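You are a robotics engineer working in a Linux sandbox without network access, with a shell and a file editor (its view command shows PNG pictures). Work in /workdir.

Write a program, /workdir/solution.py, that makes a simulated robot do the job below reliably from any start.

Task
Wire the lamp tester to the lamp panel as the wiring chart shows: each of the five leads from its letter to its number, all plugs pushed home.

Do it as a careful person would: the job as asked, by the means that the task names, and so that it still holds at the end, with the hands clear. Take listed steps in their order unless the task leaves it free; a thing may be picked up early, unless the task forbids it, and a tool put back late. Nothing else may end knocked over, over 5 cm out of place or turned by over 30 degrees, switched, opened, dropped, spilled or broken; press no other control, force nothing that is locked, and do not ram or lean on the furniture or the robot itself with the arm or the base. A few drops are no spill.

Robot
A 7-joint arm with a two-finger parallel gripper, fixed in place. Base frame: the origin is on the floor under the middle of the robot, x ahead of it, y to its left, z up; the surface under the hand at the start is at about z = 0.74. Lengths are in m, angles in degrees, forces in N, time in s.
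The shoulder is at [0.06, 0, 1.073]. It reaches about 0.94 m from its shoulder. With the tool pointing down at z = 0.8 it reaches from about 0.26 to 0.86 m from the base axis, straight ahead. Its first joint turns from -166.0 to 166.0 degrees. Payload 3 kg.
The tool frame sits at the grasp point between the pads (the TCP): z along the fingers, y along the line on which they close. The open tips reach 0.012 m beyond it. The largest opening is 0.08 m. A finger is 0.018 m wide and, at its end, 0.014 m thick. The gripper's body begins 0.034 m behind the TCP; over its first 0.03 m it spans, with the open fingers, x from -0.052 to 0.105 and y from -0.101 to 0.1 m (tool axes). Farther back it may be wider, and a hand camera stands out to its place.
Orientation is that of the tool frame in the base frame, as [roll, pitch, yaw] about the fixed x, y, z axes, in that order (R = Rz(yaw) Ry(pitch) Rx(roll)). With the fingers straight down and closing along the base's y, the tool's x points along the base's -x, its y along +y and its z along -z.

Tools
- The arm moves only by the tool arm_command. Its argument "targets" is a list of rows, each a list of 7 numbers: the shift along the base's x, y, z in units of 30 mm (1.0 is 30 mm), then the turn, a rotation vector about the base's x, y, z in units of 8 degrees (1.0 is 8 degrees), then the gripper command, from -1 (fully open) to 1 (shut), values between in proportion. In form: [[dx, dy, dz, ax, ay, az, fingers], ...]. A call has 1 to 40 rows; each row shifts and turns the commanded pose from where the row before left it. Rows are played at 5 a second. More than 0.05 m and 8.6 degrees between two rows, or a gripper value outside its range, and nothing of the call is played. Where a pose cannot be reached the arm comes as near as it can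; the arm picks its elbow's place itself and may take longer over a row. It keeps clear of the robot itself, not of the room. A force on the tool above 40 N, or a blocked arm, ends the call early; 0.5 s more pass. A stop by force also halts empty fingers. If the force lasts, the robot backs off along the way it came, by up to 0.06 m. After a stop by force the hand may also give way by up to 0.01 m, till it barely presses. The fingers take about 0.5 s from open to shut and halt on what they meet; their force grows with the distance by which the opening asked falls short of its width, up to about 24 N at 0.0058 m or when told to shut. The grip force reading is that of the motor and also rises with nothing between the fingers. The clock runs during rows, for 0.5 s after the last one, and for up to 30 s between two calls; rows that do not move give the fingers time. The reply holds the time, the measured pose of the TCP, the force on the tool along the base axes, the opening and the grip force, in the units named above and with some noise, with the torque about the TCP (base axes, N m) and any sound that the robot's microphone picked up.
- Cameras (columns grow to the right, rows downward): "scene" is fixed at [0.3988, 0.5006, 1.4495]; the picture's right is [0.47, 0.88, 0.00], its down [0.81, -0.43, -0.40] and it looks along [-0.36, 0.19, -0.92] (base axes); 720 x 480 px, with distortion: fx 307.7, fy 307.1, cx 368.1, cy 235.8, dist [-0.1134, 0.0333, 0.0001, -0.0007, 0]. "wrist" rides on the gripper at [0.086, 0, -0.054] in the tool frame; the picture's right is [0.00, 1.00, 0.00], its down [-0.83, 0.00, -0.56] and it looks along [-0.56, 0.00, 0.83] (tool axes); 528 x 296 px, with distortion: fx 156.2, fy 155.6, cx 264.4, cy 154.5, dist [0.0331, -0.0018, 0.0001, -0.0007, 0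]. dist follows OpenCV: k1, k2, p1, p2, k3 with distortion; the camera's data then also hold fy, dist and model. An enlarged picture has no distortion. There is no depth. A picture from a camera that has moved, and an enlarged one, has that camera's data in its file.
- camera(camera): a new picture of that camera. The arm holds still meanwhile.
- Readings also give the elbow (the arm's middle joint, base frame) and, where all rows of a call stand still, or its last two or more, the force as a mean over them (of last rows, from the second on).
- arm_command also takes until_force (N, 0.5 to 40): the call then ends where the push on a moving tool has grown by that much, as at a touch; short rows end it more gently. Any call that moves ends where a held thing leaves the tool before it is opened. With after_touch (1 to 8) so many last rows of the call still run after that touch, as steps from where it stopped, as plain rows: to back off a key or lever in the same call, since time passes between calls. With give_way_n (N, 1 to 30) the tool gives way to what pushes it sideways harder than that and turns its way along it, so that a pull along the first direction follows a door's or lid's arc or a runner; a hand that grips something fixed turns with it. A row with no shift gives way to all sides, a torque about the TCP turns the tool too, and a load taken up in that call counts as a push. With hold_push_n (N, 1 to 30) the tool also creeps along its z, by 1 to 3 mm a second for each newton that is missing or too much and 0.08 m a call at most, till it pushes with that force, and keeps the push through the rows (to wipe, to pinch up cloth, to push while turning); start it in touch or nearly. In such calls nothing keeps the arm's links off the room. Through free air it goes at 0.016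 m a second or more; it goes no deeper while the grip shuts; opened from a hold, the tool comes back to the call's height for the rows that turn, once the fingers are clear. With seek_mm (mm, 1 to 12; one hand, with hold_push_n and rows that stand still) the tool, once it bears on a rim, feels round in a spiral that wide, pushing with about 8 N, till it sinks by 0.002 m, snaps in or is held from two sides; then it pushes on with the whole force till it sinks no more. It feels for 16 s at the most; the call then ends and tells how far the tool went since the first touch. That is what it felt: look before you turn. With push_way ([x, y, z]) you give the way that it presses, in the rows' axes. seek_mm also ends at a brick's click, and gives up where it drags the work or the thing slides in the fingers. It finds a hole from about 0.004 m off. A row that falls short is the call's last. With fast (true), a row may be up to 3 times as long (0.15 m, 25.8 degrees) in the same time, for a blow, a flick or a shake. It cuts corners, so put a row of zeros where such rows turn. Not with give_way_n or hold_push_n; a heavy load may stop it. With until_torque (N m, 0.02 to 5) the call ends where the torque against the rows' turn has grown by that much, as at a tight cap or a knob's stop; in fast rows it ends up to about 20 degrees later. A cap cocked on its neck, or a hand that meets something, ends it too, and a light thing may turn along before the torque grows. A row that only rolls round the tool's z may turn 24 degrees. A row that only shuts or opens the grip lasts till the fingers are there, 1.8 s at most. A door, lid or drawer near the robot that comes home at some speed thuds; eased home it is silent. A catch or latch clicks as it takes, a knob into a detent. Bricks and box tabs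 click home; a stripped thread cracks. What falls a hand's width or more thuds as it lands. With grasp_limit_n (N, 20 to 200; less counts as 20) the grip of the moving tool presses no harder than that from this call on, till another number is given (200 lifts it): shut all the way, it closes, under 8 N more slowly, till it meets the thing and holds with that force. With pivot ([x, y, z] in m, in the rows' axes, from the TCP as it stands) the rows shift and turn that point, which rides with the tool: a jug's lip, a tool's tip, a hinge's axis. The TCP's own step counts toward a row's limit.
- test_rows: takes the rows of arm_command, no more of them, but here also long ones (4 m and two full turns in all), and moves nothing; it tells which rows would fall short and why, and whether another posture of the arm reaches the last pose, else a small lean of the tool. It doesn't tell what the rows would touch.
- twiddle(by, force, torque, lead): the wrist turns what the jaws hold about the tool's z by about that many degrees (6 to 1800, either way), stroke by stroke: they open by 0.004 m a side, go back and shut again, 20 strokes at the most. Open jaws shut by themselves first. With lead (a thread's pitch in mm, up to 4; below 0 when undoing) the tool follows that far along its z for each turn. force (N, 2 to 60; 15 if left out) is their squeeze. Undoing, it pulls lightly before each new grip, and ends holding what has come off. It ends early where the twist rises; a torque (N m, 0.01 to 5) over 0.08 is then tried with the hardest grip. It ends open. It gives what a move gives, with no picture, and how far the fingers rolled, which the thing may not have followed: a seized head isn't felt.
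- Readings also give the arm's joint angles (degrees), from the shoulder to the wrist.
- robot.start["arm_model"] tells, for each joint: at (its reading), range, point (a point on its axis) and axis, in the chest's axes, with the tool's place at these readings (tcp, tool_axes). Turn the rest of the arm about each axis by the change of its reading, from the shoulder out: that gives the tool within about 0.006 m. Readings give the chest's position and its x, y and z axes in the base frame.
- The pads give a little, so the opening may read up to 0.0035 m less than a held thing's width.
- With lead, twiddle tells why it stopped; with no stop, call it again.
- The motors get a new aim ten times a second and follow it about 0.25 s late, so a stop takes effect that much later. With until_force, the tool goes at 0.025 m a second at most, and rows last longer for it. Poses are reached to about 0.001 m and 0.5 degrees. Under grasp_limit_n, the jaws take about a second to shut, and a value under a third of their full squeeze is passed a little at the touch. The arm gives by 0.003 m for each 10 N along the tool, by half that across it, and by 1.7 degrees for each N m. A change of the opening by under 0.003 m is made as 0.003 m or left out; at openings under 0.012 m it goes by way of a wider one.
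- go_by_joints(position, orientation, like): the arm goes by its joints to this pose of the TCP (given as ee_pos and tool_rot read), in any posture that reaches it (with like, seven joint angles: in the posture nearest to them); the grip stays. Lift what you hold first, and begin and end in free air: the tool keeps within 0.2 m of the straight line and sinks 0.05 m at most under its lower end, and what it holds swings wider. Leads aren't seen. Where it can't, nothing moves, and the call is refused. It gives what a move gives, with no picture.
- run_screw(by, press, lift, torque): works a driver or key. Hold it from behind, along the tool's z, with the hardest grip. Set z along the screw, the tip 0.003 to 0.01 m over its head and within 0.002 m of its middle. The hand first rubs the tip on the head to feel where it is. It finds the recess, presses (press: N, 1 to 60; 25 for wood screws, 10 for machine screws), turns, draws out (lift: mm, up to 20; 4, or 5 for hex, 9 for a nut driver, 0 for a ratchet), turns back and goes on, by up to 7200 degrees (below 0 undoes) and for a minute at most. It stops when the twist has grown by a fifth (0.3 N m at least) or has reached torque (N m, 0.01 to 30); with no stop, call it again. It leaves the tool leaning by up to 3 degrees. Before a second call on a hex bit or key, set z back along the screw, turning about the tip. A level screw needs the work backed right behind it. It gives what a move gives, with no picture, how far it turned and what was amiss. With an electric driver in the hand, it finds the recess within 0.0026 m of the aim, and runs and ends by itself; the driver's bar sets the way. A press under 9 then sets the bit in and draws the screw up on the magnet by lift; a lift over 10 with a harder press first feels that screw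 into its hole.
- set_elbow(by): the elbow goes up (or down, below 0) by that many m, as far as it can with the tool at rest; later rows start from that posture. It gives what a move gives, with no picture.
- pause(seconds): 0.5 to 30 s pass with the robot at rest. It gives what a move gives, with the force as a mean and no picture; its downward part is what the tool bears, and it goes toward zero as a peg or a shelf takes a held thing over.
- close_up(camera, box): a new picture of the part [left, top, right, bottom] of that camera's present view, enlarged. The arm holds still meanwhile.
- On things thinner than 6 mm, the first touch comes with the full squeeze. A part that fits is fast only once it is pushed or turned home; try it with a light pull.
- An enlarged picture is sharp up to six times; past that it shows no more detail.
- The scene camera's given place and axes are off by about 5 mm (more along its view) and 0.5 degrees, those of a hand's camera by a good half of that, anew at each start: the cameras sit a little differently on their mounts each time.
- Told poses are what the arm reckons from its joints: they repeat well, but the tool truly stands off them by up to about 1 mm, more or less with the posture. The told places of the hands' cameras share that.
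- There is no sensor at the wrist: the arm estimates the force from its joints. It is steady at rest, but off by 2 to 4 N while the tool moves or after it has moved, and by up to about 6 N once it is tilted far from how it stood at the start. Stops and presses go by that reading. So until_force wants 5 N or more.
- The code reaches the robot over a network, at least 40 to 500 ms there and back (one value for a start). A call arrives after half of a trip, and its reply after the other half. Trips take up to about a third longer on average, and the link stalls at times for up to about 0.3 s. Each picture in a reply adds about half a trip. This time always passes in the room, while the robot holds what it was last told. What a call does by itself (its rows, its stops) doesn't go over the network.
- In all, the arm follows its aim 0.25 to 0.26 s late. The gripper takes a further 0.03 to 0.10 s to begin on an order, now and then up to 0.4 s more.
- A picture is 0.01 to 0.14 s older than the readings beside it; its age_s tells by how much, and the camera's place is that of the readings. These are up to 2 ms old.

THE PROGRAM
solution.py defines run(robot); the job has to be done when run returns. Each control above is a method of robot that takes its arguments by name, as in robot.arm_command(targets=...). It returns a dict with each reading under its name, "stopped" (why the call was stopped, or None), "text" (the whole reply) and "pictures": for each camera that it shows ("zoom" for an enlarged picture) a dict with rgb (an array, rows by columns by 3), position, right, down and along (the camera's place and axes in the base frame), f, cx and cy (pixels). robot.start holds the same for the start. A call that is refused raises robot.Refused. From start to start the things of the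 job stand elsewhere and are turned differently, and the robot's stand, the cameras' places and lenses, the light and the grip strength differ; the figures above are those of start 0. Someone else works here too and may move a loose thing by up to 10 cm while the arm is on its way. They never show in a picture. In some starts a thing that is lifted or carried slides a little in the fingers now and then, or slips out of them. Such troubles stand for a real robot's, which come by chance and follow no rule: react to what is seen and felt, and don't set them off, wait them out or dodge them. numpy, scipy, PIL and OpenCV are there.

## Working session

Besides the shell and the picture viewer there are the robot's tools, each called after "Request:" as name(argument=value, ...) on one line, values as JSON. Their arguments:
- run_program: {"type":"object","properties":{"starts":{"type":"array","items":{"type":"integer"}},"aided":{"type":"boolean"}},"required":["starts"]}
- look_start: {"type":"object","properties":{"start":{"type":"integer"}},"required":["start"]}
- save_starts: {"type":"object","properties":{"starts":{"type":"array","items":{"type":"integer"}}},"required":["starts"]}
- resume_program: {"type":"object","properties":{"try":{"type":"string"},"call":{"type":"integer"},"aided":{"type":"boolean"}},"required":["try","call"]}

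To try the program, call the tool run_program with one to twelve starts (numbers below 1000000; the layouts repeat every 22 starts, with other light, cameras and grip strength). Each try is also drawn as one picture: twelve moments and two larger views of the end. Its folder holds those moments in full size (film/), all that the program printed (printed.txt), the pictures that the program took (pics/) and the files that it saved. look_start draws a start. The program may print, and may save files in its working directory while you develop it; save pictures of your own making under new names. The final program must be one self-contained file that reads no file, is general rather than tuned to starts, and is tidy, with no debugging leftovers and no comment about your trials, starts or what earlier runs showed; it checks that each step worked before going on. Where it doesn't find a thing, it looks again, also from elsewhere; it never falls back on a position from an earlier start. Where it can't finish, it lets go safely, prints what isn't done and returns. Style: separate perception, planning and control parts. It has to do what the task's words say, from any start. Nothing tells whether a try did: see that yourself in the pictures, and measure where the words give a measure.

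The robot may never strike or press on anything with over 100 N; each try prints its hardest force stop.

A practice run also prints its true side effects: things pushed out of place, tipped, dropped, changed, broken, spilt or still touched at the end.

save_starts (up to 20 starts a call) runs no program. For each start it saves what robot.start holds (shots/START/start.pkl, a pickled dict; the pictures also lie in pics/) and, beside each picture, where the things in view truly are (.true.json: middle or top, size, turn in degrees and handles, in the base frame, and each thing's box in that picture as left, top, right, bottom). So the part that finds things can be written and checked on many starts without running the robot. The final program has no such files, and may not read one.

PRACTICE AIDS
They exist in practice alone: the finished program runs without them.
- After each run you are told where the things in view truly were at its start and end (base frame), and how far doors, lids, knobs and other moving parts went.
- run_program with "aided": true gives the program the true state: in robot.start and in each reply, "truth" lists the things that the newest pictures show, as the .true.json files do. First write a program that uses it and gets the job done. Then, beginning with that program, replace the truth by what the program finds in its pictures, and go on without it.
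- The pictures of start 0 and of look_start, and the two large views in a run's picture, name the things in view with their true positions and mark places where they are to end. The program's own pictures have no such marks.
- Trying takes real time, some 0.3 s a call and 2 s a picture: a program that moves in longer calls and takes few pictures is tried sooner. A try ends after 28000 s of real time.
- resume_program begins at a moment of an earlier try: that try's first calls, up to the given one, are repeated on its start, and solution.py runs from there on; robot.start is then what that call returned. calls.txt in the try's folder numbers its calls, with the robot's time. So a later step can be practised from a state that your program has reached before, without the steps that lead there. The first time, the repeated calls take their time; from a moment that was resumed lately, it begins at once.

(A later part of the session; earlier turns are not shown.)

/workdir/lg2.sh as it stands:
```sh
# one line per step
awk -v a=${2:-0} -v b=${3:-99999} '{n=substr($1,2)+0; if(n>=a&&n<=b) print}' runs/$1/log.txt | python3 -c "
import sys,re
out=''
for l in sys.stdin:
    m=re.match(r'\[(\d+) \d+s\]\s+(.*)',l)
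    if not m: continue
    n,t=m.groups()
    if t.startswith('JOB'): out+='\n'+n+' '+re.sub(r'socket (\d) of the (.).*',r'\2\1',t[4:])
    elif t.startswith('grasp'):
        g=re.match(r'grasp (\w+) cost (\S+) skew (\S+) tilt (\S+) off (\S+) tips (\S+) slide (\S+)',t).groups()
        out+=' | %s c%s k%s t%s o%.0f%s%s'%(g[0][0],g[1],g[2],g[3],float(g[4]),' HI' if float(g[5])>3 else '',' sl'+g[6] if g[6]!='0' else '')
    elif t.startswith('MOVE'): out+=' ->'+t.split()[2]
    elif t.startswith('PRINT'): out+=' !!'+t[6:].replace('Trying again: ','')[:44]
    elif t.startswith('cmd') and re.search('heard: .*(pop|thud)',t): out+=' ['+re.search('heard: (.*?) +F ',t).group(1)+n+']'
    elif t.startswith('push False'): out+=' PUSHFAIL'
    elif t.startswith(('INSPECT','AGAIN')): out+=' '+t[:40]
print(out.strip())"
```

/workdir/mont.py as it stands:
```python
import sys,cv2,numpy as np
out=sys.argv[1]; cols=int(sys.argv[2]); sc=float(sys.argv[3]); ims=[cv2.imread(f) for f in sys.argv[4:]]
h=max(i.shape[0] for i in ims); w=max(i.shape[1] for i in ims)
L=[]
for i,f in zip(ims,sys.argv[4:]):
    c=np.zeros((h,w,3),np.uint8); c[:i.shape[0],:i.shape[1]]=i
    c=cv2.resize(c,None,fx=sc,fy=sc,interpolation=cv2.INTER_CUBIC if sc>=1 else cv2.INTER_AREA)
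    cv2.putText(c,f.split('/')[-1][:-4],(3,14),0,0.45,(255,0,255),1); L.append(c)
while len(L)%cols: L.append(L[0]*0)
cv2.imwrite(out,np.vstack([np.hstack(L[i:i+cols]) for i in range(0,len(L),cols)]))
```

Request:
run_program(starts=[5,9,10,11,12,13,14,15,16,17,18,19], aided=true)

```text
start 5: the program ran to its end; ended at 593 s after 381 calls; force stops 0; side effects: none; picture: runs/019_start5/film.png
truly, at the start (base frame, m): green lead middle [0.309, 0.232, 0.743]; green plug middle [0.197, 0.291, 0.746], turned -128.0 degrees; green plug middle [0.224, 0.326, 0.746], turned -128.0 degrees; white lead middle [0.284, 0.33, 0.743]; white plug middle [0.165, 0.373, 0.746], turned -120.0 degrees; white plug middle [0.187, 0.411, 0.746], turned -120.0 degrees; red lead middle [0.375, 0.353, 0.743]; red plug middle [0.269, 0.423, 0.746], turned -133.0 degrees; red plug middle [0.299, 0.455, 0.746], turned -133.0 degrees; blue lead middle [0.404, 0.447, 0.743]; blue plug middle [0.295, 0.513, 0.746], turned -131.0 degrees; blue plug middle [0.324, 0.546, 0.746], turned -131.0 degrees; yellow lead middle [0.52, 0.537, 0.743]; yellow plug middle [0.42, 0.593, 0.746], turned -110.0 degrees; yellow plug middle [0.434, 0.634, 0.746], turned -110.0 degrees
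truly, at the end (base frame, m): green lead middle [0.338, 0.461, 0.764]; green plug middle [0.171, 0.44, 0.78], turned -135.0 degrees; green plug middle [0.357, 0.627, 0.78], turned -135.0 degrees; white lead middle [0.363, 0.465, 0.759]; white plug middle [0.224, 0.494, 0.78], turned -135.0 degrees; white plug middle [0.33, 0.6, 0.78], turned -135.0 degrees; red lead middle [0.283, 0.408, 0.759]; red plug middle [0.117, 0.387, 0.78], turned -135.0 degrees; red plug middle [0.303, 0.573, 0.78], turned -135.0 degrees; blue lead middle [0.364, 0.488, 0.76]; blue plug middle [0.198, 0.467, 0.78], turned -135.0 degrees; blue plug middle [0.384, 0.654, 0.78], turned -134.0 degrees; yellow lead middle [0.284, 0.394, 0.758]; yellow plug middle [0.144, 0.413, 0.78], turned -135.0 degrees; yellow plug middle [0.277, 0.546, 0.78], turned -135.0 degrees; large thumb nut middle [0.509, 0.686, 0.747], turned -135.0 degrees
All five leads are plugged in as the chart shows.
filled 10 calls 381 real 904

start 9: the program ran to its end; ended at 773 s after 471 calls; force stops 1, the hardest at 40 N; side effects: none; picture: runs/019_start9/film.png
truly, at the start (base frame, m): green lead middle [0.269, 0.252, 0.743]; green plug middle [0.163, 0.322, 0.746], turned -133.0 degrees; green plug middle [0.193, 0.354, 0.746], turned -133.0 degrees; white lead middle [0.333, 0.371, 0.744]; white plug middle [0.214, 0.411, 0.746], turned -115.0 degrees; white plug middle [0.234, 0.451, 0.746], turned -121.0 degrees; red lead middle [0.409, 0.334, 0.744]; red plug middle [0.317, 0.418, 0.746], turned -151.0 degrees; red plug middle [0.353, 0.451, 0.746], turned -146.0 degrees; blue lead middle [0.365, 0.415, 0.743]; blue plug middle [0.279, 0.509, 0.746], turned -144.0 degrees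; blue plug middle [0.317, 0.532, 0.746], turned -146.0 degrees; yellow lead middle [0.525, 0.392, 0.743]; yellow plug middle [0.468, 0.505, 0.746], turned -163.0 degrees; yellow plug middle [0.51, 0.518, 0.746], turned -163.0 degrees; wiring chart middle [0.029, 0.743, 0.873], turned 46.0 degrees
truly, at the end (base frame, m): green lead middle [0.338, 0.462, 0.763]; green plug middle [0.171, 0.44, 0.78], turned -135.0 degrees; green plug middle [0.357, 0.627, 0.78], turned -135.0 degrees; white lead middle [0.348, 0.458, 0.757]; white plug middle [0.224, 0.494, 0.78], turned -135.0 degrees; white plug middle [0.33, 0.6, 0.78], turned -135.0 degrees; red lead middle [0.29, 0.418, 0.76]; red plug middle [0.117, 0.387, 0.78], turned -135.0 degrees; red plug middle [0.304, 0.573, 0.78], turned -134.0 degrees; blue lead middle [0.37, 0.492, 0.761]; blue plug middle [0.199, 0.467, 0.78], turned -132.0 degrees; blue plug middle [0.384, 0.653, 0.78], turned -139.0 degrees; yellow lead middle [0.285, 0.394, 0.762]; yellow plug middle [0.144, 0.414, 0.78], turned -135.0 degrees; yellow plug middle [0.277, 0.547, 0.78], turned -134.0 degrees; large thumb nut middle [0.509, 0.686, 0.747], turned -135.0 degrees
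Trying again: the fingers met something above the yellow plug.
All five leads are plugged in as the chart shows.
filled 10 calls 471 real 1138

start 10: the program ran to its end; ended at 590 s after 402 calls; force stops 0; side effects: none; picture: runs/019_start10/film.png
truly, at the start (base frame, m): green lead middle [0.364, 0.305, 0.743]; green plug middle [0.266, 0.385, 0.746], turned -139.0 degrees; green plug middle [0.299, 0.414, 0.746], turned -139.0 degrees; white lead middle [0.409, 0.39, 0.743]; white plug middle [0.307, 0.455, 0.746], turned -123.0 degrees; white plug middle [0.331, 0.492, 0.746], turned -123.0 degrees; red lead middle [0.565, 0.382, 0.743]; red plug middle [0.444, 0.419, 0.746], turned -117.0 degrees; red plug middle [0.464, 0.458, 0.746], turned -117.0 degrees; blue lead middle [0.579, 0.494, 0.743]; blue plug middle [0.463, 0.545, 0.746], turned -123.0 degrees; blue plug middle [0.486, 0.582, 0.746], turned -123.0 degrees; yellow lead middle [0.642, 0.46, 0.744]; yellow plug middle [0.566, 0.561, 0.746], turned -152.0 degrees; yellow plug middle [0.605, 0.582, 0.746], turned -152.0 degrees
truly, at the end (base frame, m): green lead middle [0.443, 0.496, 0.762]; green plug middle [0.277, 0.476, 0.779], turned -135.0 degrees; green plug middle [0.463, 0.662, 0.78], turned -135.0 degrees; white lead middle [0.462, 0.495, 0.758]; white plug middle [0.33, 0.53, 0.78], turned -135.0 degrees; white plug middle [0.436, 0.636, 0.78], turned -135.0 degrees; red lead middle [0.389, 0.443, 0.759]; red plug middle [0.223, 0.422, 0.78], turned -135.0 degrees; red plug middle [0.409, 0.608, 0.78], turned -136.0 degrees; blue lead middle [0.47, 0.525, 0.758]; blue plug middle [0.304, 0.503, 0.78], turned -135.0 degrees; blue plug middle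 [0.49, 0.689, 0.78], turned -135.0 degrees; yellow lead middle [0.396, 0.432, 0.761]; yellow plug middle [0.25, 0.449, 0.78], turned -135.0 degrees; yellow plug middle [0.383, 0.582, 0.78], turned -134.0 degrees; large thumb nut middle [0.615, 0.721, 0.747], turned -135.0 degrees
All five leads are plugged in as the chart shows.
filled 10 calls 402 real 892

start 11: the program ran to its end; ended at 558 s after 403 calls; force stops 0; side effects: none; picture: runs/019_start11/film.png
truly, at the start (base frame, m): green lead middle [0.239, 0.334, 0.743]; green plug middle [0.143, 0.417, 0.746], turned -141.0 degrees; green plug middle [0.177, 0.445, 0.746], turned -141.0 degrees; white lead middle [0.345, 0.4, 0.743]; white plug middle [0.228, 0.447, 0.746], turned -122.0 degrees; white plug middle [0.251, 0.485, 0.746], turned -122.0 degrees; red lead middle [0.37, 0.522, 0.743]; red plug middle [0.251, 0.566, 0.746], turned -120.0 degrees; red plug middle [0.273, 0.604, 0.746], turned -120.0 degrees; blue lead middle [0.499, 0.572, 0.743]; blue plug middle [0.372, 0.574, 0.746], turned -101.0 degrees; blue plug middle [0.38, 0.617, 0.746], turned -101.0 degrees; yellow lead middle [0.431, 0.612, 0.743]; yellow plug middle [0.314, 0.657, 0.746], turned -124.0 degrees; yellow plug middle [0.338, 0.693, 0.746], turned -124.0 degrees
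truly, at the end (base frame, m): green lead middle [0.301, 0.567, 0.764]; green plug middle [0.322, 0.733, 0.78], turned -135.0 degrees; white lead middle [0.306, 0.558, 0.76]; white plug middle [0.189, 0.6, 0.78], turned -135.0 degrees; white plug middle [0.295, 0.706, 0.78], turned -135.0 degrees; red lead middle [0.249, 0.514, 0.764]; red plug middle [0.268, 0.679, 0.78], turned -135.0 degrees; blue lead middle [0.332, 0.603, 0.76]; blue plug middle [0.162, 0.573, 0.78], turned -135.0 degrees; blue plug middle [0.349, 0.76, 0.78], turned -135.0 degrees; yellow lead middle [0.266, 0.52, 0.757]; yellow plug middle [0.241, 0.653, 0.78], turned -135.0 degrees; large thumb nut middle [0.474, 0.792, 0.747], turned -135.0 degrees; red end cap middle [0.428, 0.838, 0.747], turned -135.0 degrees; brake washer middle [0.523, 0.743, 0.744], turned 45.0 degrees; guard film roll middle [0.619, 0.675, 0.755], turned 45.0 degrees
All five leads are plugged in as the chart shows.
filled 10 calls 403 real 859

start 12: the program ran to its end; ended at 597 s after 398 calls; force stops 0; side effects: none; picture: runs/019_start12/film.png
truly, at the start (base frame, m): green lead middle [0.251, 0.303, 0.743]; green plug middle [0.165, 0.396, 0.746], turned -147.0 degrees; green plug middle [0.202, 0.42, 0.746], turned -147.0 degrees; white lead middle [0.359, 0.344, 0.743]; white plug middle [0.256, 0.417, 0.746], turned -136.0 degrees; white plug middle [0.288, 0.448, 0.746], turned -136.0 degrees; red lead middle [0.346, 0.457, 0.743]; red plug middle [0.249, 0.545, 0.746], turned -161.0 degrees; red plug middle [0.291, 0.559, 0.746], turned -161.0 degrees; blue lead middle [0.418, 0.489, 0.743]; blue plug middle [0.33, 0.581, 0.746], turned -144.0 degrees; blue plug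 middle [0.367, 0.603, 0.746], turned -154.0 degrees; yellow lead middle [0.46, 0.511, 0.743]; yellow plug middle [0.413, 0.628, 0.746], turned -165.0 degrees; yellow plug middle [0.456, 0.638, 0.746], turned -168.0 degrees; wiring chart middle [0.063, 0.776, 0.873], turned 47.0 degrees
truly, at the end (base frame, m): green lead middle [0.337, 0.533, 0.762]; green plug middle [0.171, 0.511, 0.78], turned -135.0 degrees; green plug middle [0.357, 0.698, 0.78], turned -135.0 degrees; white lead middle [0.36, 0.534, 0.757]; white plug middle [0.224, 0.565, 0.78], turned -135.0 degrees; white plug middle [0.33, 0.671, 0.78], turned -135.0 degrees; red lead middle [0.289, 0.485, 0.762]; red plug middle [0.117, 0.457, 0.78], turned -135.0 degrees; red plug middle [0.303, 0.644, 0.78], turned -135.0 degrees; blue lead middle [0.366, 0.56, 0.759]; blue plug middle [0.198, 0.538, 0.78], turned -134.0 degrees; blue plug middle [0.384, 0.724, 0.78], turned -137.0 degrees; yellow lead middle [0.286, 0.466, 0.76]; yellow plug middle [0.144, 0.484, 0.78], turned -135.0 degrees; yellow plug middle [0.277, 0.617, 0.78], turned -135.0 degrees; large thumb nut middle [0.509, 0.757, 0.747], turned -135.0 degrees
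All five leads are plugged in as the chart shows.
filled 10 calls 398 real 906

start 13: the program ran to its end; ended at 697 s after 434 calls; force stops 0; side effects: none; picture: runs/019_start13/film.png
truly, at the start (base frame, m): green lead middle [0.279, 0.302, 0.743]; green plug middle [0.18, 0.382, 0.746], turned -139.0 degrees; green plug middle [0.213, 0.411, 0.746], turned -139.0 degrees; white lead middle [0.349, 0.445, 0.743]; white plug middle [0.224, 0.466, 0.746], turned -111.0 degrees; white plug middle [0.239, 0.507, 0.746], turned -111.0 degrees; red lead middle [0.408, 0.411, 0.744]; red plug middle [0.314, 0.498, 0.746], turned -142.0 degrees; red plug middle [0.354, 0.524, 0.746], turned -138.0 degrees; blue lead middle [0.489, 0.539, 0.743]; blue plug middle [0.364, 0.568, 0.746], turned -120.0 degrees; blue plug middle [0.385, 0.609, 0.746], turned -104.0 degrees; yellow lead middle [0.512, 0.571, 0.744]; yellow plug middle [0.443, 0.677, 0.746], turned -157.0 degrees; yellow plug middle [0.483, 0.695, 0.746], turned -156.0 degrees
truly, at the end (base frame, m): green lead middle [0.334, 0.529, 0.763]; green plug middle [0.171, 0.511, 0.78], turned -135.0 degrees; green plug middle [0.357, 0.698, 0.78], turned -135.0 degrees; white lead middle [0.357, 0.533, 0.759]; white plug middle [0.224, 0.565, 0.78], turned -135.0 degrees; white plug middle [0.33, 0.671, 0.78], turned -135.0 degrees; red lead middle [0.284, 0.477, 0.758]; red plug middle [0.118, 0.458, 0.78], turned -132.0 degrees; red plug middle [0.303, 0.643, 0.78], turned -139.0 degrees; blue lead middle [0.364, 0.558, 0.766]; blue plug middle [0.198, 0.538, 0.78], turned -135.0 degrees; blue plug middle [0.384, 0.725, 0.78], turned -135.0 degrees; yellow lead middle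 [0.295, 0.486, 0.761]; yellow plug middle [0.145, 0.485, 0.78], turned -132.0 degrees; yellow plug middle [0.277, 0.617, 0.78], turned -136.0 degrees; large thumb nut middle [0.509, 0.757, 0.747], turned -135.0 degrees
All five leads are plugged in as the chart shows.
filled 10 calls 434 real 1075

start 14: the program ran to its end; ended at 2502 s after 1351 calls; force stops 1, the hardest at 40 N; side effects: none; picture: runs/019_start14/film.png
truly, at the start (base frame, m): green lead middle [0.263, 0.411, 0.743]; green plug middle [0.185, 0.511, 0.746], turned -152.0 degrees; green plug middle [0.224, 0.532, 0.746], turned -152.0 degrees; white lead middle [0.362, 0.516, 0.743]; white plug middle [0.297, 0.625, 0.746], turned -159.0 degrees; white plug middle [0.338, 0.641, 0.746], turned -159.0 degrees; red lead middle [0.465, 0.449, 0.743]; red plug middle [0.363, 0.525, 0.746], turned -135.0 degrees; red plug middle [0.395, 0.555, 0.746], turned -136.0 degrees; blue lead middle [0.521, 0.491, 0.743]; blue plug middle [0.429, 0.578, 0.746], turned -143.0 degrees; blue plug middle [0.464, 0.604, 0.746], turned -143.0 degrees; yellow lead middle [0.552, 0.668, 0.743]; yellow plug middle [0.434, 0.714, 0.746], turned -122.0 degrees; yellow plug middle [0.457, 0.752, 0.746], turned -122.0 degrees; wiring chart middle [0.084, 0.841, 0.873], turned 37.0 degrees
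truly, at the end (base frame, m): green lead middle [0.359, 0.557, 0.766]; green plug middle [0.206, 0.547, 0.78], turned -135.0 degrees; green plug middle [0.393, 0.732, 0.78], turned -137.0 degrees; white lead middle [0.388, 0.57, 0.755]; white plug middle [0.26, 0.6, 0.78], turned -134.0 degrees; white plug middle [0.366, 0.706, 0.78], turned -135.0 degrees; red lead middle [0.319, 0.528, 0.774]; red plug middle [0.152, 0.493, 0.78], turned 45.0 degrees; red plug middle [0.339, 0.679, 0.78], turned 36.0 degrees; blue lead middle [0.336, 0.813, 0.795]; blue plug middle [0.438, 0.751, 0.75], turned 153.0 degrees; yellow lead middle [0.312, 0.5, 0.76]; yellow plug middle [0.18, 0.52, 0.78], turned -132.0 degrees; yellow plug middle [0.312, 0.652, 0.78], turned -137.0 degrees; large thumb nut middle [0.544, 0.792, 0.747], turned -135.0 degrees; red end cap middle [0.498, 0.838, 0.747], turned -135.0 degrees
Trying again: there is no way to take the yellow plug.
Trying again: there is no way to take the yellow plug.
Trying again: the fingers met something above the yellow plug.
Trying again: the fingers met something above the yellow plug.
Trying again: the fingers met something above the yellow plug.
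Trying again: the fingers met something above the yellow plug.
Trying again: the fingers met something above the yellow plug.
Trying again: the fingers met something above the yellow plug.
Trying again: the yellow plug is not where it was seen.
Trying again: the yellow plug is not where it was seen.
Trying again: the fingers met something above the yellow plug.
Trying again: the fingers met something above the yellow plug.
Trying again: the fingers met something above the yellow plug.
Trying again: the fingers met something above the yellow plug.
Trying again: another cord lies on the yellow plug.
Trying again: the yellow lead is not held properly.
Trying again: the fingers met something above the red plug.
Trying again: the fingers met something above the red plug.
Trying again: the fingers met something above the red plug.
Trying again: the fingers met something above the blue plug.
Trying again: the fingers met something above the blue plug.
Trying again: the blue plug is not where it was seen.
Trying again: the blue plug is not where it was seen.
Trying again: the blue plug is not where it was seen.
Trying again: the blue lead is not held properly.
Trying again: the fingers met something above the red plug.
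Trying again: there is no way to take the blue plug.
Trying again: there is no way to take the blue plug.
Trying again: there is no way to take the blue plug.
Trying again: there is no way to take the blue plug.
Trying again: there is no way to take the blue plug.
Trying again: there is no way to take the blue plug.
Trying again: there is no way to take the blue plug.
Trying again: there is no way to take the blue plug.
Trying again: there is no way to take the blue plug.
Trying again: there is no way to take the blue plug.
Trying again: there is no way to take the blue plug.
Trying again: there is no way to take the blue plug.
Trying again: there is no way to take the blue plug.
Trying again: there is no way to take the blue plug.
Not done: too many steps went wrong. Without a plug: socket 4 of the tester, socket 5 of the panel.
filled 8 calls 1351 real 4877

start 15: the program ran to its end; ended at 803 s after 485 calls; force stops 0; side effects: none; picture: runs/019_start15/film.png
truly, at the start (base frame, m): green lead middle [0.312, 0.365, 0.743]; green plug middle [0.202, 0.428, 0.746], turned -130.0 degrees; green plug middle [0.23, 0.461, 0.746], turned -130.0 degrees; white lead middle [0.375, 0.45, 0.743]; white plug middle [0.253, 0.498, 0.746], turned -112.0 degrees; white plug middle [0.283, 0.529, 0.746], turned -119.0 degrees; red lead middle [0.438, 0.485, 0.743]; red plug middle [0.338, 0.563, 0.746], turned -132.0 degrees; red plug middle [0.37, 0.591, 0.746], turned -145.0 degrees; blue lead middle [0.506, 0.477, 0.743]; blue plug middle [0.436, 0.579, 0.746], turned -157.0 degrees; blue plug middle [0.472, 0.603, 0.746], turned -156.0 degrees; yellow lead middle [0.606, 0.602, 0.743]; yellow plug middle [0.488, 0.649, 0.746], turned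 -122.0 degrees; yellow plug middle [0.512, 0.686, 0.746], turned -122.0 degrees
truly, at the end (base frame, m): green lead middle [0.372, 0.568, 0.764]; green plug middle [0.206, 0.547, 0.78], turned -135.0 degrees; green plug middle [0.393, 0.733, 0.78], turned -135.0 degrees; white lead middle [0.376, 0.557, 0.758]; white plug middle [0.26, 0.6, 0.78], turned -135.0 degrees; white plug middle [0.366, 0.706, 0.779], turned -135.0 degrees; red lead middle [0.318, 0.527, 0.761]; red plug middle [0.152, 0.493, 0.78], turned -135.0 degrees; red plug middle [0.339, 0.679, 0.78], turned -135.0 degrees; blue lead middle [0.379, 0.584, 0.759]; blue plug middle [0.233, 0.573, 0.779], turned -135.0 degrees; blue plug middle [0.419, 0.76, 0.78], turned -135.0 degrees; yellow lead middle [0.327, 0.505, 0.761]; yellow plug middle [0.179, 0.52, 0.78], turned -135.0 degrees; yellow plug middle [0.312, 0.653, 0.78], turned -134.0 degrees; large thumb nut middle [0.544, 0.792, 0.747], turned -135.0 degrees
Trying again: the plug does not go into socket 2 of the panel.
All five leads are plugged in as the chart shows.
filled 10 calls 485 real 1302

start 16: the program ran to its end; ended at 628 s after 423 calls; force stops 0; side effects: none; picture: runs/019_start16/film.png
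truly, at the start (base frame, m): green lead middle [0.383, 0.34, 0.743]; green plug middle [0.284, 0.42, 0.746], turned -139.0 degrees; green plug middle [0.318, 0.449, 0.746], turned -138.0 degrees; white lead middle [0.386, 0.409, 0.743]; white plug middle [0.315, 0.514, 0.746], turned -156.0 degrees; white plug middle [0.355, 0.531, 0.746], turned -156.0 degrees; red lead middle [0.511, 0.518, 0.743]; red plug middle [0.396, 0.567, 0.746], turned -124.0 degrees; red plug middle [0.418, 0.606, 0.746], turned -121.0 degrees; blue lead middle [0.576, 0.485, 0.743]; blue plug middle [0.493, 0.58, 0.746], turned -146.0 degrees; blue plug middle [0.534, 0.606, 0.746], turned -148.0 degrees; yellow lead middle [0.558, 0.588, 0.744]; yellow plug middle [0.455, 0.659, 0.746], turned -137.0 degrees; yellow plug middle [0.484, 0.693, 0.746], turned -140.0 degrees
truly, at the end (base frame, m): green lead middle [0.444, 0.568, 0.764]; green plug middle [0.277, 0.546, 0.78], turned -135.0 degrees; green plug middle [0.463, 0.733, 0.78], turned -135.0 degrees; white lead middle [0.472, 0.576, 0.76]; white plug middle [0.33, 0.6, 0.78], turned -135.0 degrees; white plug middle [0.437, 0.706, 0.78], turned -135.0 degrees; red lead middle [0.388, 0.515, 0.757]; red plug middle [0.223, 0.493, 0.78], turned -135.0 degrees; red plug middle [0.41, 0.679, 0.78], turned -135.0 degrees; blue lead middle [0.472, 0.595, 0.759]; blue plug middle [0.304, 0.574, 0.78], turned -132.0 degrees; blue plug middle [0.49, 0.759, 0.78], turned -139.0 degrees; yellow lead middle [0.397, 0.505, 0.759]; yellow plug middle [0.25, 0.52, 0.78], turned -135.0 degrees; yellow plug middle [0.383, 0.652, 0.781], turned -135.0 degrees; large thumb nut middle [0.615, 0.792, 0.747], turned -135.0 degrees
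All five leads are plugged in as the chart shows.
filled 10 calls 423 real 934

start 17: the program ran to its end; ended at 589 s after 392 calls; force stops 0; side effects: none; picture: runs/019_start17/film.png
truly, at the start (base frame, m): green lead middle [0.307, 0.337, 0.743]; green plug middle [0.208, 0.416, 0.746], turned -138.0 degrees; green plug middle [0.241, 0.445, 0.746], turned -138.0 degrees; white lead middle [0.374, 0.382, 0.743]; white plug middle [0.281, 0.468, 0.746], turned -143.0 degrees; white plug middle [0.316, 0.494, 0.746], turned -143.0 degrees; red lead middle [0.527, 0.463, 0.743]; red plug middle [0.401, 0.479, 0.746], turned -107.0 degrees; red plug middle [0.415, 0.521, 0.746], turned -107.0 degrees; blue lead middle [0.475, 0.502, 0.745]; blue plug middle [0.39, 0.6, 0.746], turned -163.0 degrees; blue plug middle [0.432, 0.613, 0.746], turned -163.0 degrees; yellow lead middle [0.605, 0.617, 0.743]; yellow plug middle [0.512, 0.703, 0.746], turned -143.0 degrees; yellow plug middle [0.547, 0.729, 0.746], turned -143.0 degrees
truly, at the end (base frame, m): green lead middle [0.407, 0.531, 0.763]; green plug middle [0.241, 0.511, 0.78], turned -135.0 degrees; green plug middle [0.428, 0.698, 0.78], turned -135.0 degrees; white lead middle [0.433, 0.536, 0.759]; white plug middle [0.295, 0.565, 0.78], turned -135.0 degrees; white plug middle [0.401, 0.671, 0.78], turned -135.0 degrees; red lead middle [0.354, 0.479, 0.759]; red plug middle [0.188, 0.457, 0.78], turned -135.0 degrees; red plug middle [0.374, 0.644, 0.78], turned -134.0 degrees; blue lead middle [0.437, 0.564, 0.76]; blue plug middle [0.268, 0.538, 0.78], turned -135.0 degrees; blue plug middle [0.455, 0.725, 0.78], turned -135.0 degrees; yellow lead middle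 [0.368, 0.475, 0.761]; yellow plug middle [0.215, 0.484, 0.78], turned -134.0 degrees; yellow plug middle [0.348, 0.617, 0.78], turned -134.0 degrees; large thumb nut middle [0.58, 0.757, 0.747], turned -135.0 degrees
All five leads are plugged in as the chart shows.
filled 10 calls 392 real 943

start 18: the program ran to its end; ended at 3230 s after 1595 calls; force stops 1, the hardest at 40 N; side effects: none; picture: runs/019_start18/film.png
truly, at the start (base frame, m): green lead middle [0.176, 0.343, 0.743]; green plug middle [0.071, 0.414, 0.746], turned -134.0 degrees; green plug middle [0.101, 0.445, 0.746], turned -134.0 degrees; white lead middle [0.254, 0.388, 0.743]; white plug middle [0.157, 0.469, 0.746], turned -140.0 degrees; white plug middle [0.19, 0.498, 0.746], turned -140.0 degrees; red lead middle [0.26, 0.503, 0.743]; red plug middle [0.168, 0.59, 0.746], turned -143.0 degrees; red plug middle [0.203, 0.616, 0.746], turned -143.0 degrees; blue lead middle [0.406, 0.542, 0.743]; blue plug middle [0.289, 0.591, 0.746], turned -122.0 degrees; blue plug middle [0.313, 0.628, 0.746], turned -122.0 degrees; yellow lead middle [0.354, 0.594, 0.743]; yellow plug middle [0.234, 0.651, 0.746], turned -126.0 degrees; yellow plug middle [0.27, 0.679, 0.746], turned -117.0 degrees; wiring chart middle [-0.042, 0.82, 0.873], turned 40.0 degrees
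truly, at the end (base frame, m): green lead middle [0.231, 0.568, 0.763]; green plug middle [0.065, 0.547, 0.78], turned -134.0 degrees; white lead middle [0.255, 0.57, 0.758]; white plug middle [0.118, 0.6, 0.78], turned -135.0 degrees; red lead middle [0.334, 0.569, 0.759]; red plug middle [0.338, 0.474, 0.746], turned 52.0 degrees; red plug middle [0.197, 0.679, 0.78], turned 57.0 degrees; blue lead middle [0.257, 0.594, 0.759]; blue plug middle [0.091, 0.573, 0.78], turned -134.0 degrees; yellow lead middle [0.181, 0.501, 0.76]; yellow plug middle [0.038, 0.52, 0.78], turned -135.0 degrees; yellow plug middle [0.171, 0.653, 0.78], turned -134.0 degrees; guard film roll middle [0.548, 0.675, 0.755], turned 45.0 degrees; brake washer middle [0.452, 0.743, 0.744], turned 45.0 degrees; clamp disc middle [0.64, 0.781, 0.747], turned 45.0 degrees
Trying again: the fingers met something above the red plug.
Trying again: the red lead is not held properly.
Trying again: the fingers met something above the red plug.
Trying again: the fingers met something above the red plug.
Trying again: the fingers met something above the red plug.
Trying again: the fingers met something above the red plug.
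Trying again: the fingers met something above the red plug.
Trying again: the fingers met something above the red plug.
Trying again: the fingers met something above the red plug.
Trying again: the fingers met something above the red plug.
Trying again: the fingers met something above the red plug.
Trying again: the fingers met something above the red plug.
Trying again: the fingers met something above the red plug.
Trying again: the fingers met something above the red plug.
Trying again: the fingers met something above the red plug.
Trying again: the fingers met something above the red plug.
Trying again: another cord lies on the red plug.
Not done: too many steps went wrong. Without a plug: socket 1 of the tester.
filled 9 calls 1595 real 5100

start 19: the program ran to its end; ended at 561 s after 377 calls; force stops 0; side effects: none; picture: runs/019_start19/film.png
truly, at the start (base frame, m): green lead middle [0.288, 0.278, 0.743]; green plug middle [0.168, 0.32, 0.746], turned -119.0 degrees; green plug middle [0.19, 0.358, 0.746], turned -119.0 degrees; white lead middle [0.267, 0.372, 0.743]; white plug middle [0.153, 0.428, 0.746], turned -126.0 degrees; white plug middle [0.179, 0.463, 0.746], turned -126.0 degrees; red lead middle [0.364, 0.311, 0.743]; red plug middle [0.259, 0.382, 0.746], turned -134.0 degrees; red plug middle [0.29, 0.414, 0.746], turned -134.0 degrees; blue lead middle [0.381, 0.49, 0.743]; blue plug middle [0.277, 0.563, 0.746], turned -135.0 degrees; blue plug middle [0.308, 0.594, 0.746], turned -135.0 degrees; yellow lead middle [0.501, 0.522, 0.743]; yellow plug middle [0.419, 0.619, 0.746], turned -150.0 degrees; yellow plug middle [0.457, 0.641, 0.746], turned -150.0 degrees; brake washer middle [0.523, 0.672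, 0.744], turned 45.0 degrees
truly, at the end (base frame, m): green lead middle [0.302, 0.497, 0.763]; green plug middle [0.135, 0.476, 0.78], turned -134.0 degrees; green plug middle [0.322, 0.662, 0.78], turned -135.0 degrees; white lead middle [0.322, 0.496, 0.758]; white plug middle [0.189, 0.529, 0.78], turned -135.0 degrees; white plug middle [0.295, 0.636, 0.78], turned -135.0 degrees; red lead middle [0.248, 0.444, 0.759]; red plug middle [0.082, 0.422, 0.78], turned -135.0 degrees; red plug middle [0.268, 0.609, 0.78], turned -135.0 degrees; blue lead middle [0.329, 0.526, 0.757]; blue plug middle [0.162, 0.503, 0.78], turned -135.0 degrees; blue plug middle [0.349, 0.689, 0.78], turned -135.0 degrees; yellow lead middle [0.252, 0.431, 0.761]; yellow plug middle [0.108, 0.449, 0.78], turned -135.0 degrees; yellow plug middle [0.241, 0.582, 0.78], turned -134.0 degrees; large thumb nut middle [0.474, 0.721, 0.747], turned -135.0 degrees
All five leads are plugged in as the chart shows.
filled 10 calls 377 real 897
```

```bash
cd /workdir; cp -r src src_019; sh lg2.sh 019_start14 0 620; echo; sh lg2.sh 019_start18 0 520
```

```text
31 red(140,140)h-1s0.94 p2 | b c0.32 k0 t29 o-11 HI
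59 red(95,139)h2s0.95 t1 | b c0.36 k0 t29 o-6 HI
88 blue(225,155)h-9s0.82 p5 | b c0.00 k0 t29 o-6
112 blue(181,148)h-7s0.86 t4 | b c0.00 k0 t29 o-6
141 white(161,37)h-24s0.88 p3 | b c0.09 k0 t29 o-11
166 white(121,18)h-26s0.91 t5 | b c0.22 k24 t38 o-6 PUSHFAIL
207 green(-43,20)h-15s0.86 CLEAR | C c0.57 k149 t0 o-205 ->(-47,140)
226 green(-18,177)h-4s0.91 p4 | b c0.00 k0 t29 o-6
256 green(-71,160)h78s0.87 t3 | b c0.00 k0 t29 o-6
284 yellow(329,49)h6s0.71 CLEAR !!there is no way to take the yellow plug. w 0
297 yellow(329,49)h6s0.71 CLEAR !!there is no way to take the yellow plug. w 0
310 yellow(286,54)h10s0.71 t2 | C c0.75 k-34 t25 o-120 ->(283,140)
333 yellow(302,142)h-20s0.92 t2 | b c0.00 k0 t29 o-6
363 yellow(324,43)h-58s0.70 p1 | C c3.42 k178 t0 o-135 !!the fingers met something above the yellow p
377 yellow(320,44)h-65s0.72 p1 | C c10.85 k35 t25 o-135 !!the fingers met something above the yellow p
394 yellow(324,44)h-66s0.87 p1 | C c7.31 k33 t25 o-135 !!the fingers met something above the yellow p
411 yellow(324,44)h-66s0.88 p1 | C c4.00 k-169 t0 o-152 !!the fingers met something above the yellow p
428 yellow(319,44)h-64s0.78 p1 | C c12.04 k-167 t0 o-167 !!the fingers met something above the yellow p
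443 yellow(319,44)h-64s0.80 p1 | C c12.47 k-167 t0 o-159 !!the fingers met something above the yellow p
462 yellow(171,111)h-48s0.58 p1 !!the yellow plug is not where it was seen. w 
471 yellow(152,125)h124s0.59 p1 !!the yellow plug is not where it was seen. w 
480 yellow(320,44)h-65s0.73 p1 | C c8.29 k31 t25 o-135 !!the fingers met something above the yellow p
500 yellow(320,44)h-65s0.72 p1 | C c8.85 k32 t25 o-135 !!the fingers met something above the yellow p
519 yellow(324,44)h-65s0.87 p1 | C c7.82 k-162 t0 o-198 !!the fingers met something above the yellow p
536 yellow(324,44)h-66s0.86 p1 | C c6.84 k-161 t0 o-205 !!the fingers met something above the yellow p
551 yellow(319,44)h-65s0.80 p1 | C c12.34 k-138 t0 o-159 ->(-17,140) [pop, pop, pop, pop, pop, pop567] INSPECT False
600 yellow(-29,125)h-66s0.87 p1 | b c3.69 k-180 t0 o6 HI !!another cord lies on the yellow plug. w 0.01
619 yellow(-29,125)h-65s0.95 p1

28 blue(234,132)h13s0.89 p5 | b c0.36 k0 t29 o-6 HI
55 blue(190,141)h5s0.91 t4 | b c0.36 k0 t29 o-6 HI
85 white(53,136)h-5s0.93 p3 | b c0.00 k0 t29 o-6
115 white(23,149)h49s0.93 t5 | b c0.00 k0 t29 o-6
142 green(-48,110)h2s0.87 p4 | b c0.00 k0 t29 o-6
169 green(-93,109)h72s0.90 t3 | b c0.00 k0 t29 o-6
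196 red(120,54)h2s0.92 t1 | C c0.45 k-180 t0 o-32 ->(123,90)
213 red(122,87)h11s0.93 t1 | b c0.59 k0 t25 o-6 ->(133,60)
231 red(166,63)h-11s0.91 p2 | C c0.74 k-6 t0 o-190 ->(143,260)
250 yellow(241,64)h16s0.84 CLEAR | C c0.56 k-161 t0 o-186 ->(243,220)
268 yellow(213,247)h5s0.95 t2 | b c0.00 k0 t29 o-6
298 yellow(266,242)h-92s0.95 p1 | b c0.62 k-180 t0 o0 ->(213,210)
317 yellow(216,209)h-41s0.96 p1 | b c0.08 k12 t29 o-6
345 red(146,279)h-14s0.90 p2 | b c5.01 k12 t22 o-11 HI !!the fingers met something above the red plug
359 red(132,316)h-12s0.74 t1 | b c2.07 k0 t0 o6 !!the red lead is not held properly. w 0.0027
375 red(129,275)h7s0.89 p2 | b c2.38 k20 t0 o11 HI !!the fingers met something above the red plug
392 red(151,279)h-28s0.77 p2 | b c2.88 k160 t0 o11 HI !!the fingers met something above the red plug
408 red(128,278)h-4s0.73 t1 | b c4.65 k-160 t0 o11 HI !!the fingers met something above the red plug
425 red(144,279)h-25s0.73 p2 | b c4.14 k160 t0 o11 HI !!the fingers met something above the red plug
442 red(128,275)h-2s0.82 t1 | b c4.84 k20 t0 o11 HI !!the fingers met something above the red plug
459 red(146,278)h-26s0.87 p2 | b c3.06 k160 t0 o11 HI !!the fingers met something above the red plug
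476 red(128,279)h-1s0.82 t1 | b c5.04 k-160 t0 o11 HI !!the fingers met something above the red plug
493 red(124,349)h170s0.76 t1 | C c0.63 k5 t0 o-40 ->(33,260)
512 red(-14,201)h25s0.88 p2 | C c0.46 k12 t0 o-63
```

```bash
cd /workdir; R=runs/019_start14; Q=runs/019_start18; python3 mont.py v/a.png 3 1.0 $R/s031.png $R/s284.png $R/s333.png $R/s363.png $Q/s196.png $Q/s231.png $Q/s250.png $Q/s345.png $Q/c348.png $Q/s493.png $Q/s512.png $Q/film/$(ls $Q/film | tail -1) 2>&1 | tail -1; ls $Q/film; sh lg2.sh 019_start18 512 1600 | cut -c1-110 | head -70
```

```text
00_0s.png
01_80s.png
02_143s.png
03_311s.png
04_482s.png
05_842s.png
06_1040s.png
07_1440s.png
08_1773s.png
09_2424s.png
10_2833s.png
11_3230s.png
512 red(-14,201)h25s0.88 p2 | C c0.46 k12 t0 o-63 ->(53,250)
531 red(44,266)h64s0.81 t1 | C c0.45 k-15 t0 o-56 ->(123,260)
548 red(131,230)h64s0.86 p2 | C c0.51 k-22 t0 o-139 !!the fingers met something above the red plug
565 red(132,229)h62s0.88 p2 | C c0.53 k157 t0 o-138 !!the fingers met something above the red plug
580 red(128,248)h80s0.89 t1 | C c0.53 k141 t0 o-116 !!the fingers met something above the red plug
597 red(135,230)h64s0.85 p2 | C c0.53 k-24 t0 o-117 !!the fingers met something above the red plug
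612 red(160,249)h66s0.72 p2 | C c0.45 k152 t0 o-61 ->(213,260)
632 red(252,262)h64s0.70 p2 | C c0.45 k-4 t0 o-48 !!the fingers met something above the red plug
650 red(180,238)h73s0.79 p2 | C c0.45 k-7 t0 o-56 ->(213,220)
667 red(209,209)h110s0.88 t1 | C c0.49 k124 t0 o-109 ->(253,260)
684 red(263,254)h55s0.89 t1 | b c1.74 k20 t0 o11 HI !!the fingers met something above the red plug
699 red(264,253)h51s0.92 t1 | b c2.75 k-160 t0 o11 HI !!the fingers met something above the red plug
717 red(284,246)h36s0.81 t1 | C c0.45 k-5 t0 o-56 ->(303,260)
736 red(299,266)h71s0.90 t1 | b c0.83 k20 t25 o11 ->(243,260)
754 red(244,265)h20s0.92 t1 | b c0.53 k0 t0 o-6 ->(203,260)
773 red(202,261)h15s0.94 t1 | b c0.53 k0 t0 o-6 ->(233,260)
793 red(234,261)h1s0.93 t1 | b c0.53 k0 t0 o0 ->(203,260)
813 red(206,262)h9s0.93 t1 | b c0.62 k-180 t0 o-6 ->(173,260)
833 red(288,252)h-30s0.88 p2 | b c0.00 k0 t29 o-6
859 red(166,218)h139s0.92 t1 | b c0.86 k0 t25 o0 HI ->(183,250)
879 red(176,256)h34s0.94 t1 | b c0.53 k0 t0 o0 ->(133,260)
899 red(130,261)h23s0.93 t1 | b c0.65 k0 t0 o11 ->(163,260)
919 red(158,264)h29s0.94 t1 | b c0.53 k0 t0 o-6 ->(113,260)
939 red(109,262)h16s0.93 t1 | b c0.53 k0 t0 o0 ->(143,260)
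959 red(140,262)h17s0.93 t1 | b c0.53 k0 t0 o-6 ->(173,260)
979 red(170,262)h19s0.94 t1 | b c0.55 k0 t0 o-6 ->(133,260)
999 red(130,262)h17s0.94 t1 | b c0.70 k0 t0 o-11 ->(163,260)
1019 red(160,261)h26s0.94 t1 | b c0.60 k0 t0 o6 ->(123,260)
1039 red(121,262)h17s0.93 t1 | b c0.68 k-180 t0 o6 ->(153,260)
1059 red(150,261)h19s0.94 t1 | b c0.62 k-180 t0 o0 ->(183,260)
1079 red(179,261)h24s0.94 t1 | b c0.59 k0 t0 o-11 ->(143,260)
1099 red(140,262)h20s0.93 t1 | b c0.61 k0 t0 o6 ->(173,260)
1119 red(170,262)h21s0.93 t1 | b c0.62 k-180 t0 o-6 ->(133,260)
1139 red(131,262)h17s0.94 t1 | b c0.80 k-180 t0 o-11 ->(163,260)
1157 red(159,261)h20s0.94 t1 | b c0.66 k-180 t0 o-6 ->(123,260)
1177 red(120,261)h21s0.94 t1 | b c0.68 k0 t0 o6 ->(153,260)
1196 red(151,263)h16s0.94 t1 | b c0.62 k0 t0 o0 ->(183,260)
1216 red(179,263)h24s0.94 t1 | b c0.65 k-180 t0 o-6 ->(143,260)
1235 red(141,261)h13s0.94 t1 | b c0.68 k-180 t0 o0 ->(173,260)
1255 red(170,263)h22s0.93 t1 | b c0.69 k0 t0 o6 ->(133,260)
1273 red(131,262)h13s0.93 t1 | b c0.75 k-180 t0 o6 ->(163,260)
1293 red(161,263)h19s0.94 t1 | b c0.73 k-180 t0 o6 ->(123,260)
1313 red(123,261)h14s0.93 t1 | b c0.80 k-20 t0 o0 ->(163,260)
1332 red(162,261)h10s0.94 t1 | b c0.73 k-20 t0 o-6 ->(123,260)
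1353 red(121,261)h11s0.93 t1 | b c0.75 k0 t0 o-11 ->(153,260)
1372 red(149,263)h13s0.93 t1 | b c0.64 k0 t0 o-11 ->(183,260)
1390 red(180,263)h13s0.94 t1 | b c0.68 k0 t0 o0 ->(143,260)
1409 red(142,262)h12s0.94 t1 | b c0.71 k-180 t0 o-11 ->(173,260)
1429 red(170,263)h14s0.94 t1 | b c0.73 k-180 t0 o6 ->(133,260)
1447 red(131,263)h10s0.94 t1 | b c0.82 k-20 t0 o0 ->(163,260)
1468 red(162,261)h9s0.95 t1 | b c0.72 k0 t0 o11 ->(123,260)
1486 red(123,263)h6s0.94 t1 | b c0.80 k-180 t0 o-11 ->(163,260)
1506 red(160,263)h12s0.94 t1 | b c0.81 k0 t0 o-11 ->(123,260)
1523 red(122,262)h7s0.94 t1 | b c0.85 k160 t0 o0 ->(153,260)
1544 red(153,261)h4s0.95 t1 | b c0.76 k0 t0 o11 ->(183,260)
1562 red(183,261)h7s0.93 t1 | b c0.69 k-180 t0 o6 ->(143,260)
1582 red(141,262)h9s0.94 t1 | b c0.80 k-20 t0 o-11 !!another cord lies on the red plug. w 0.011 !!Not done: to
```

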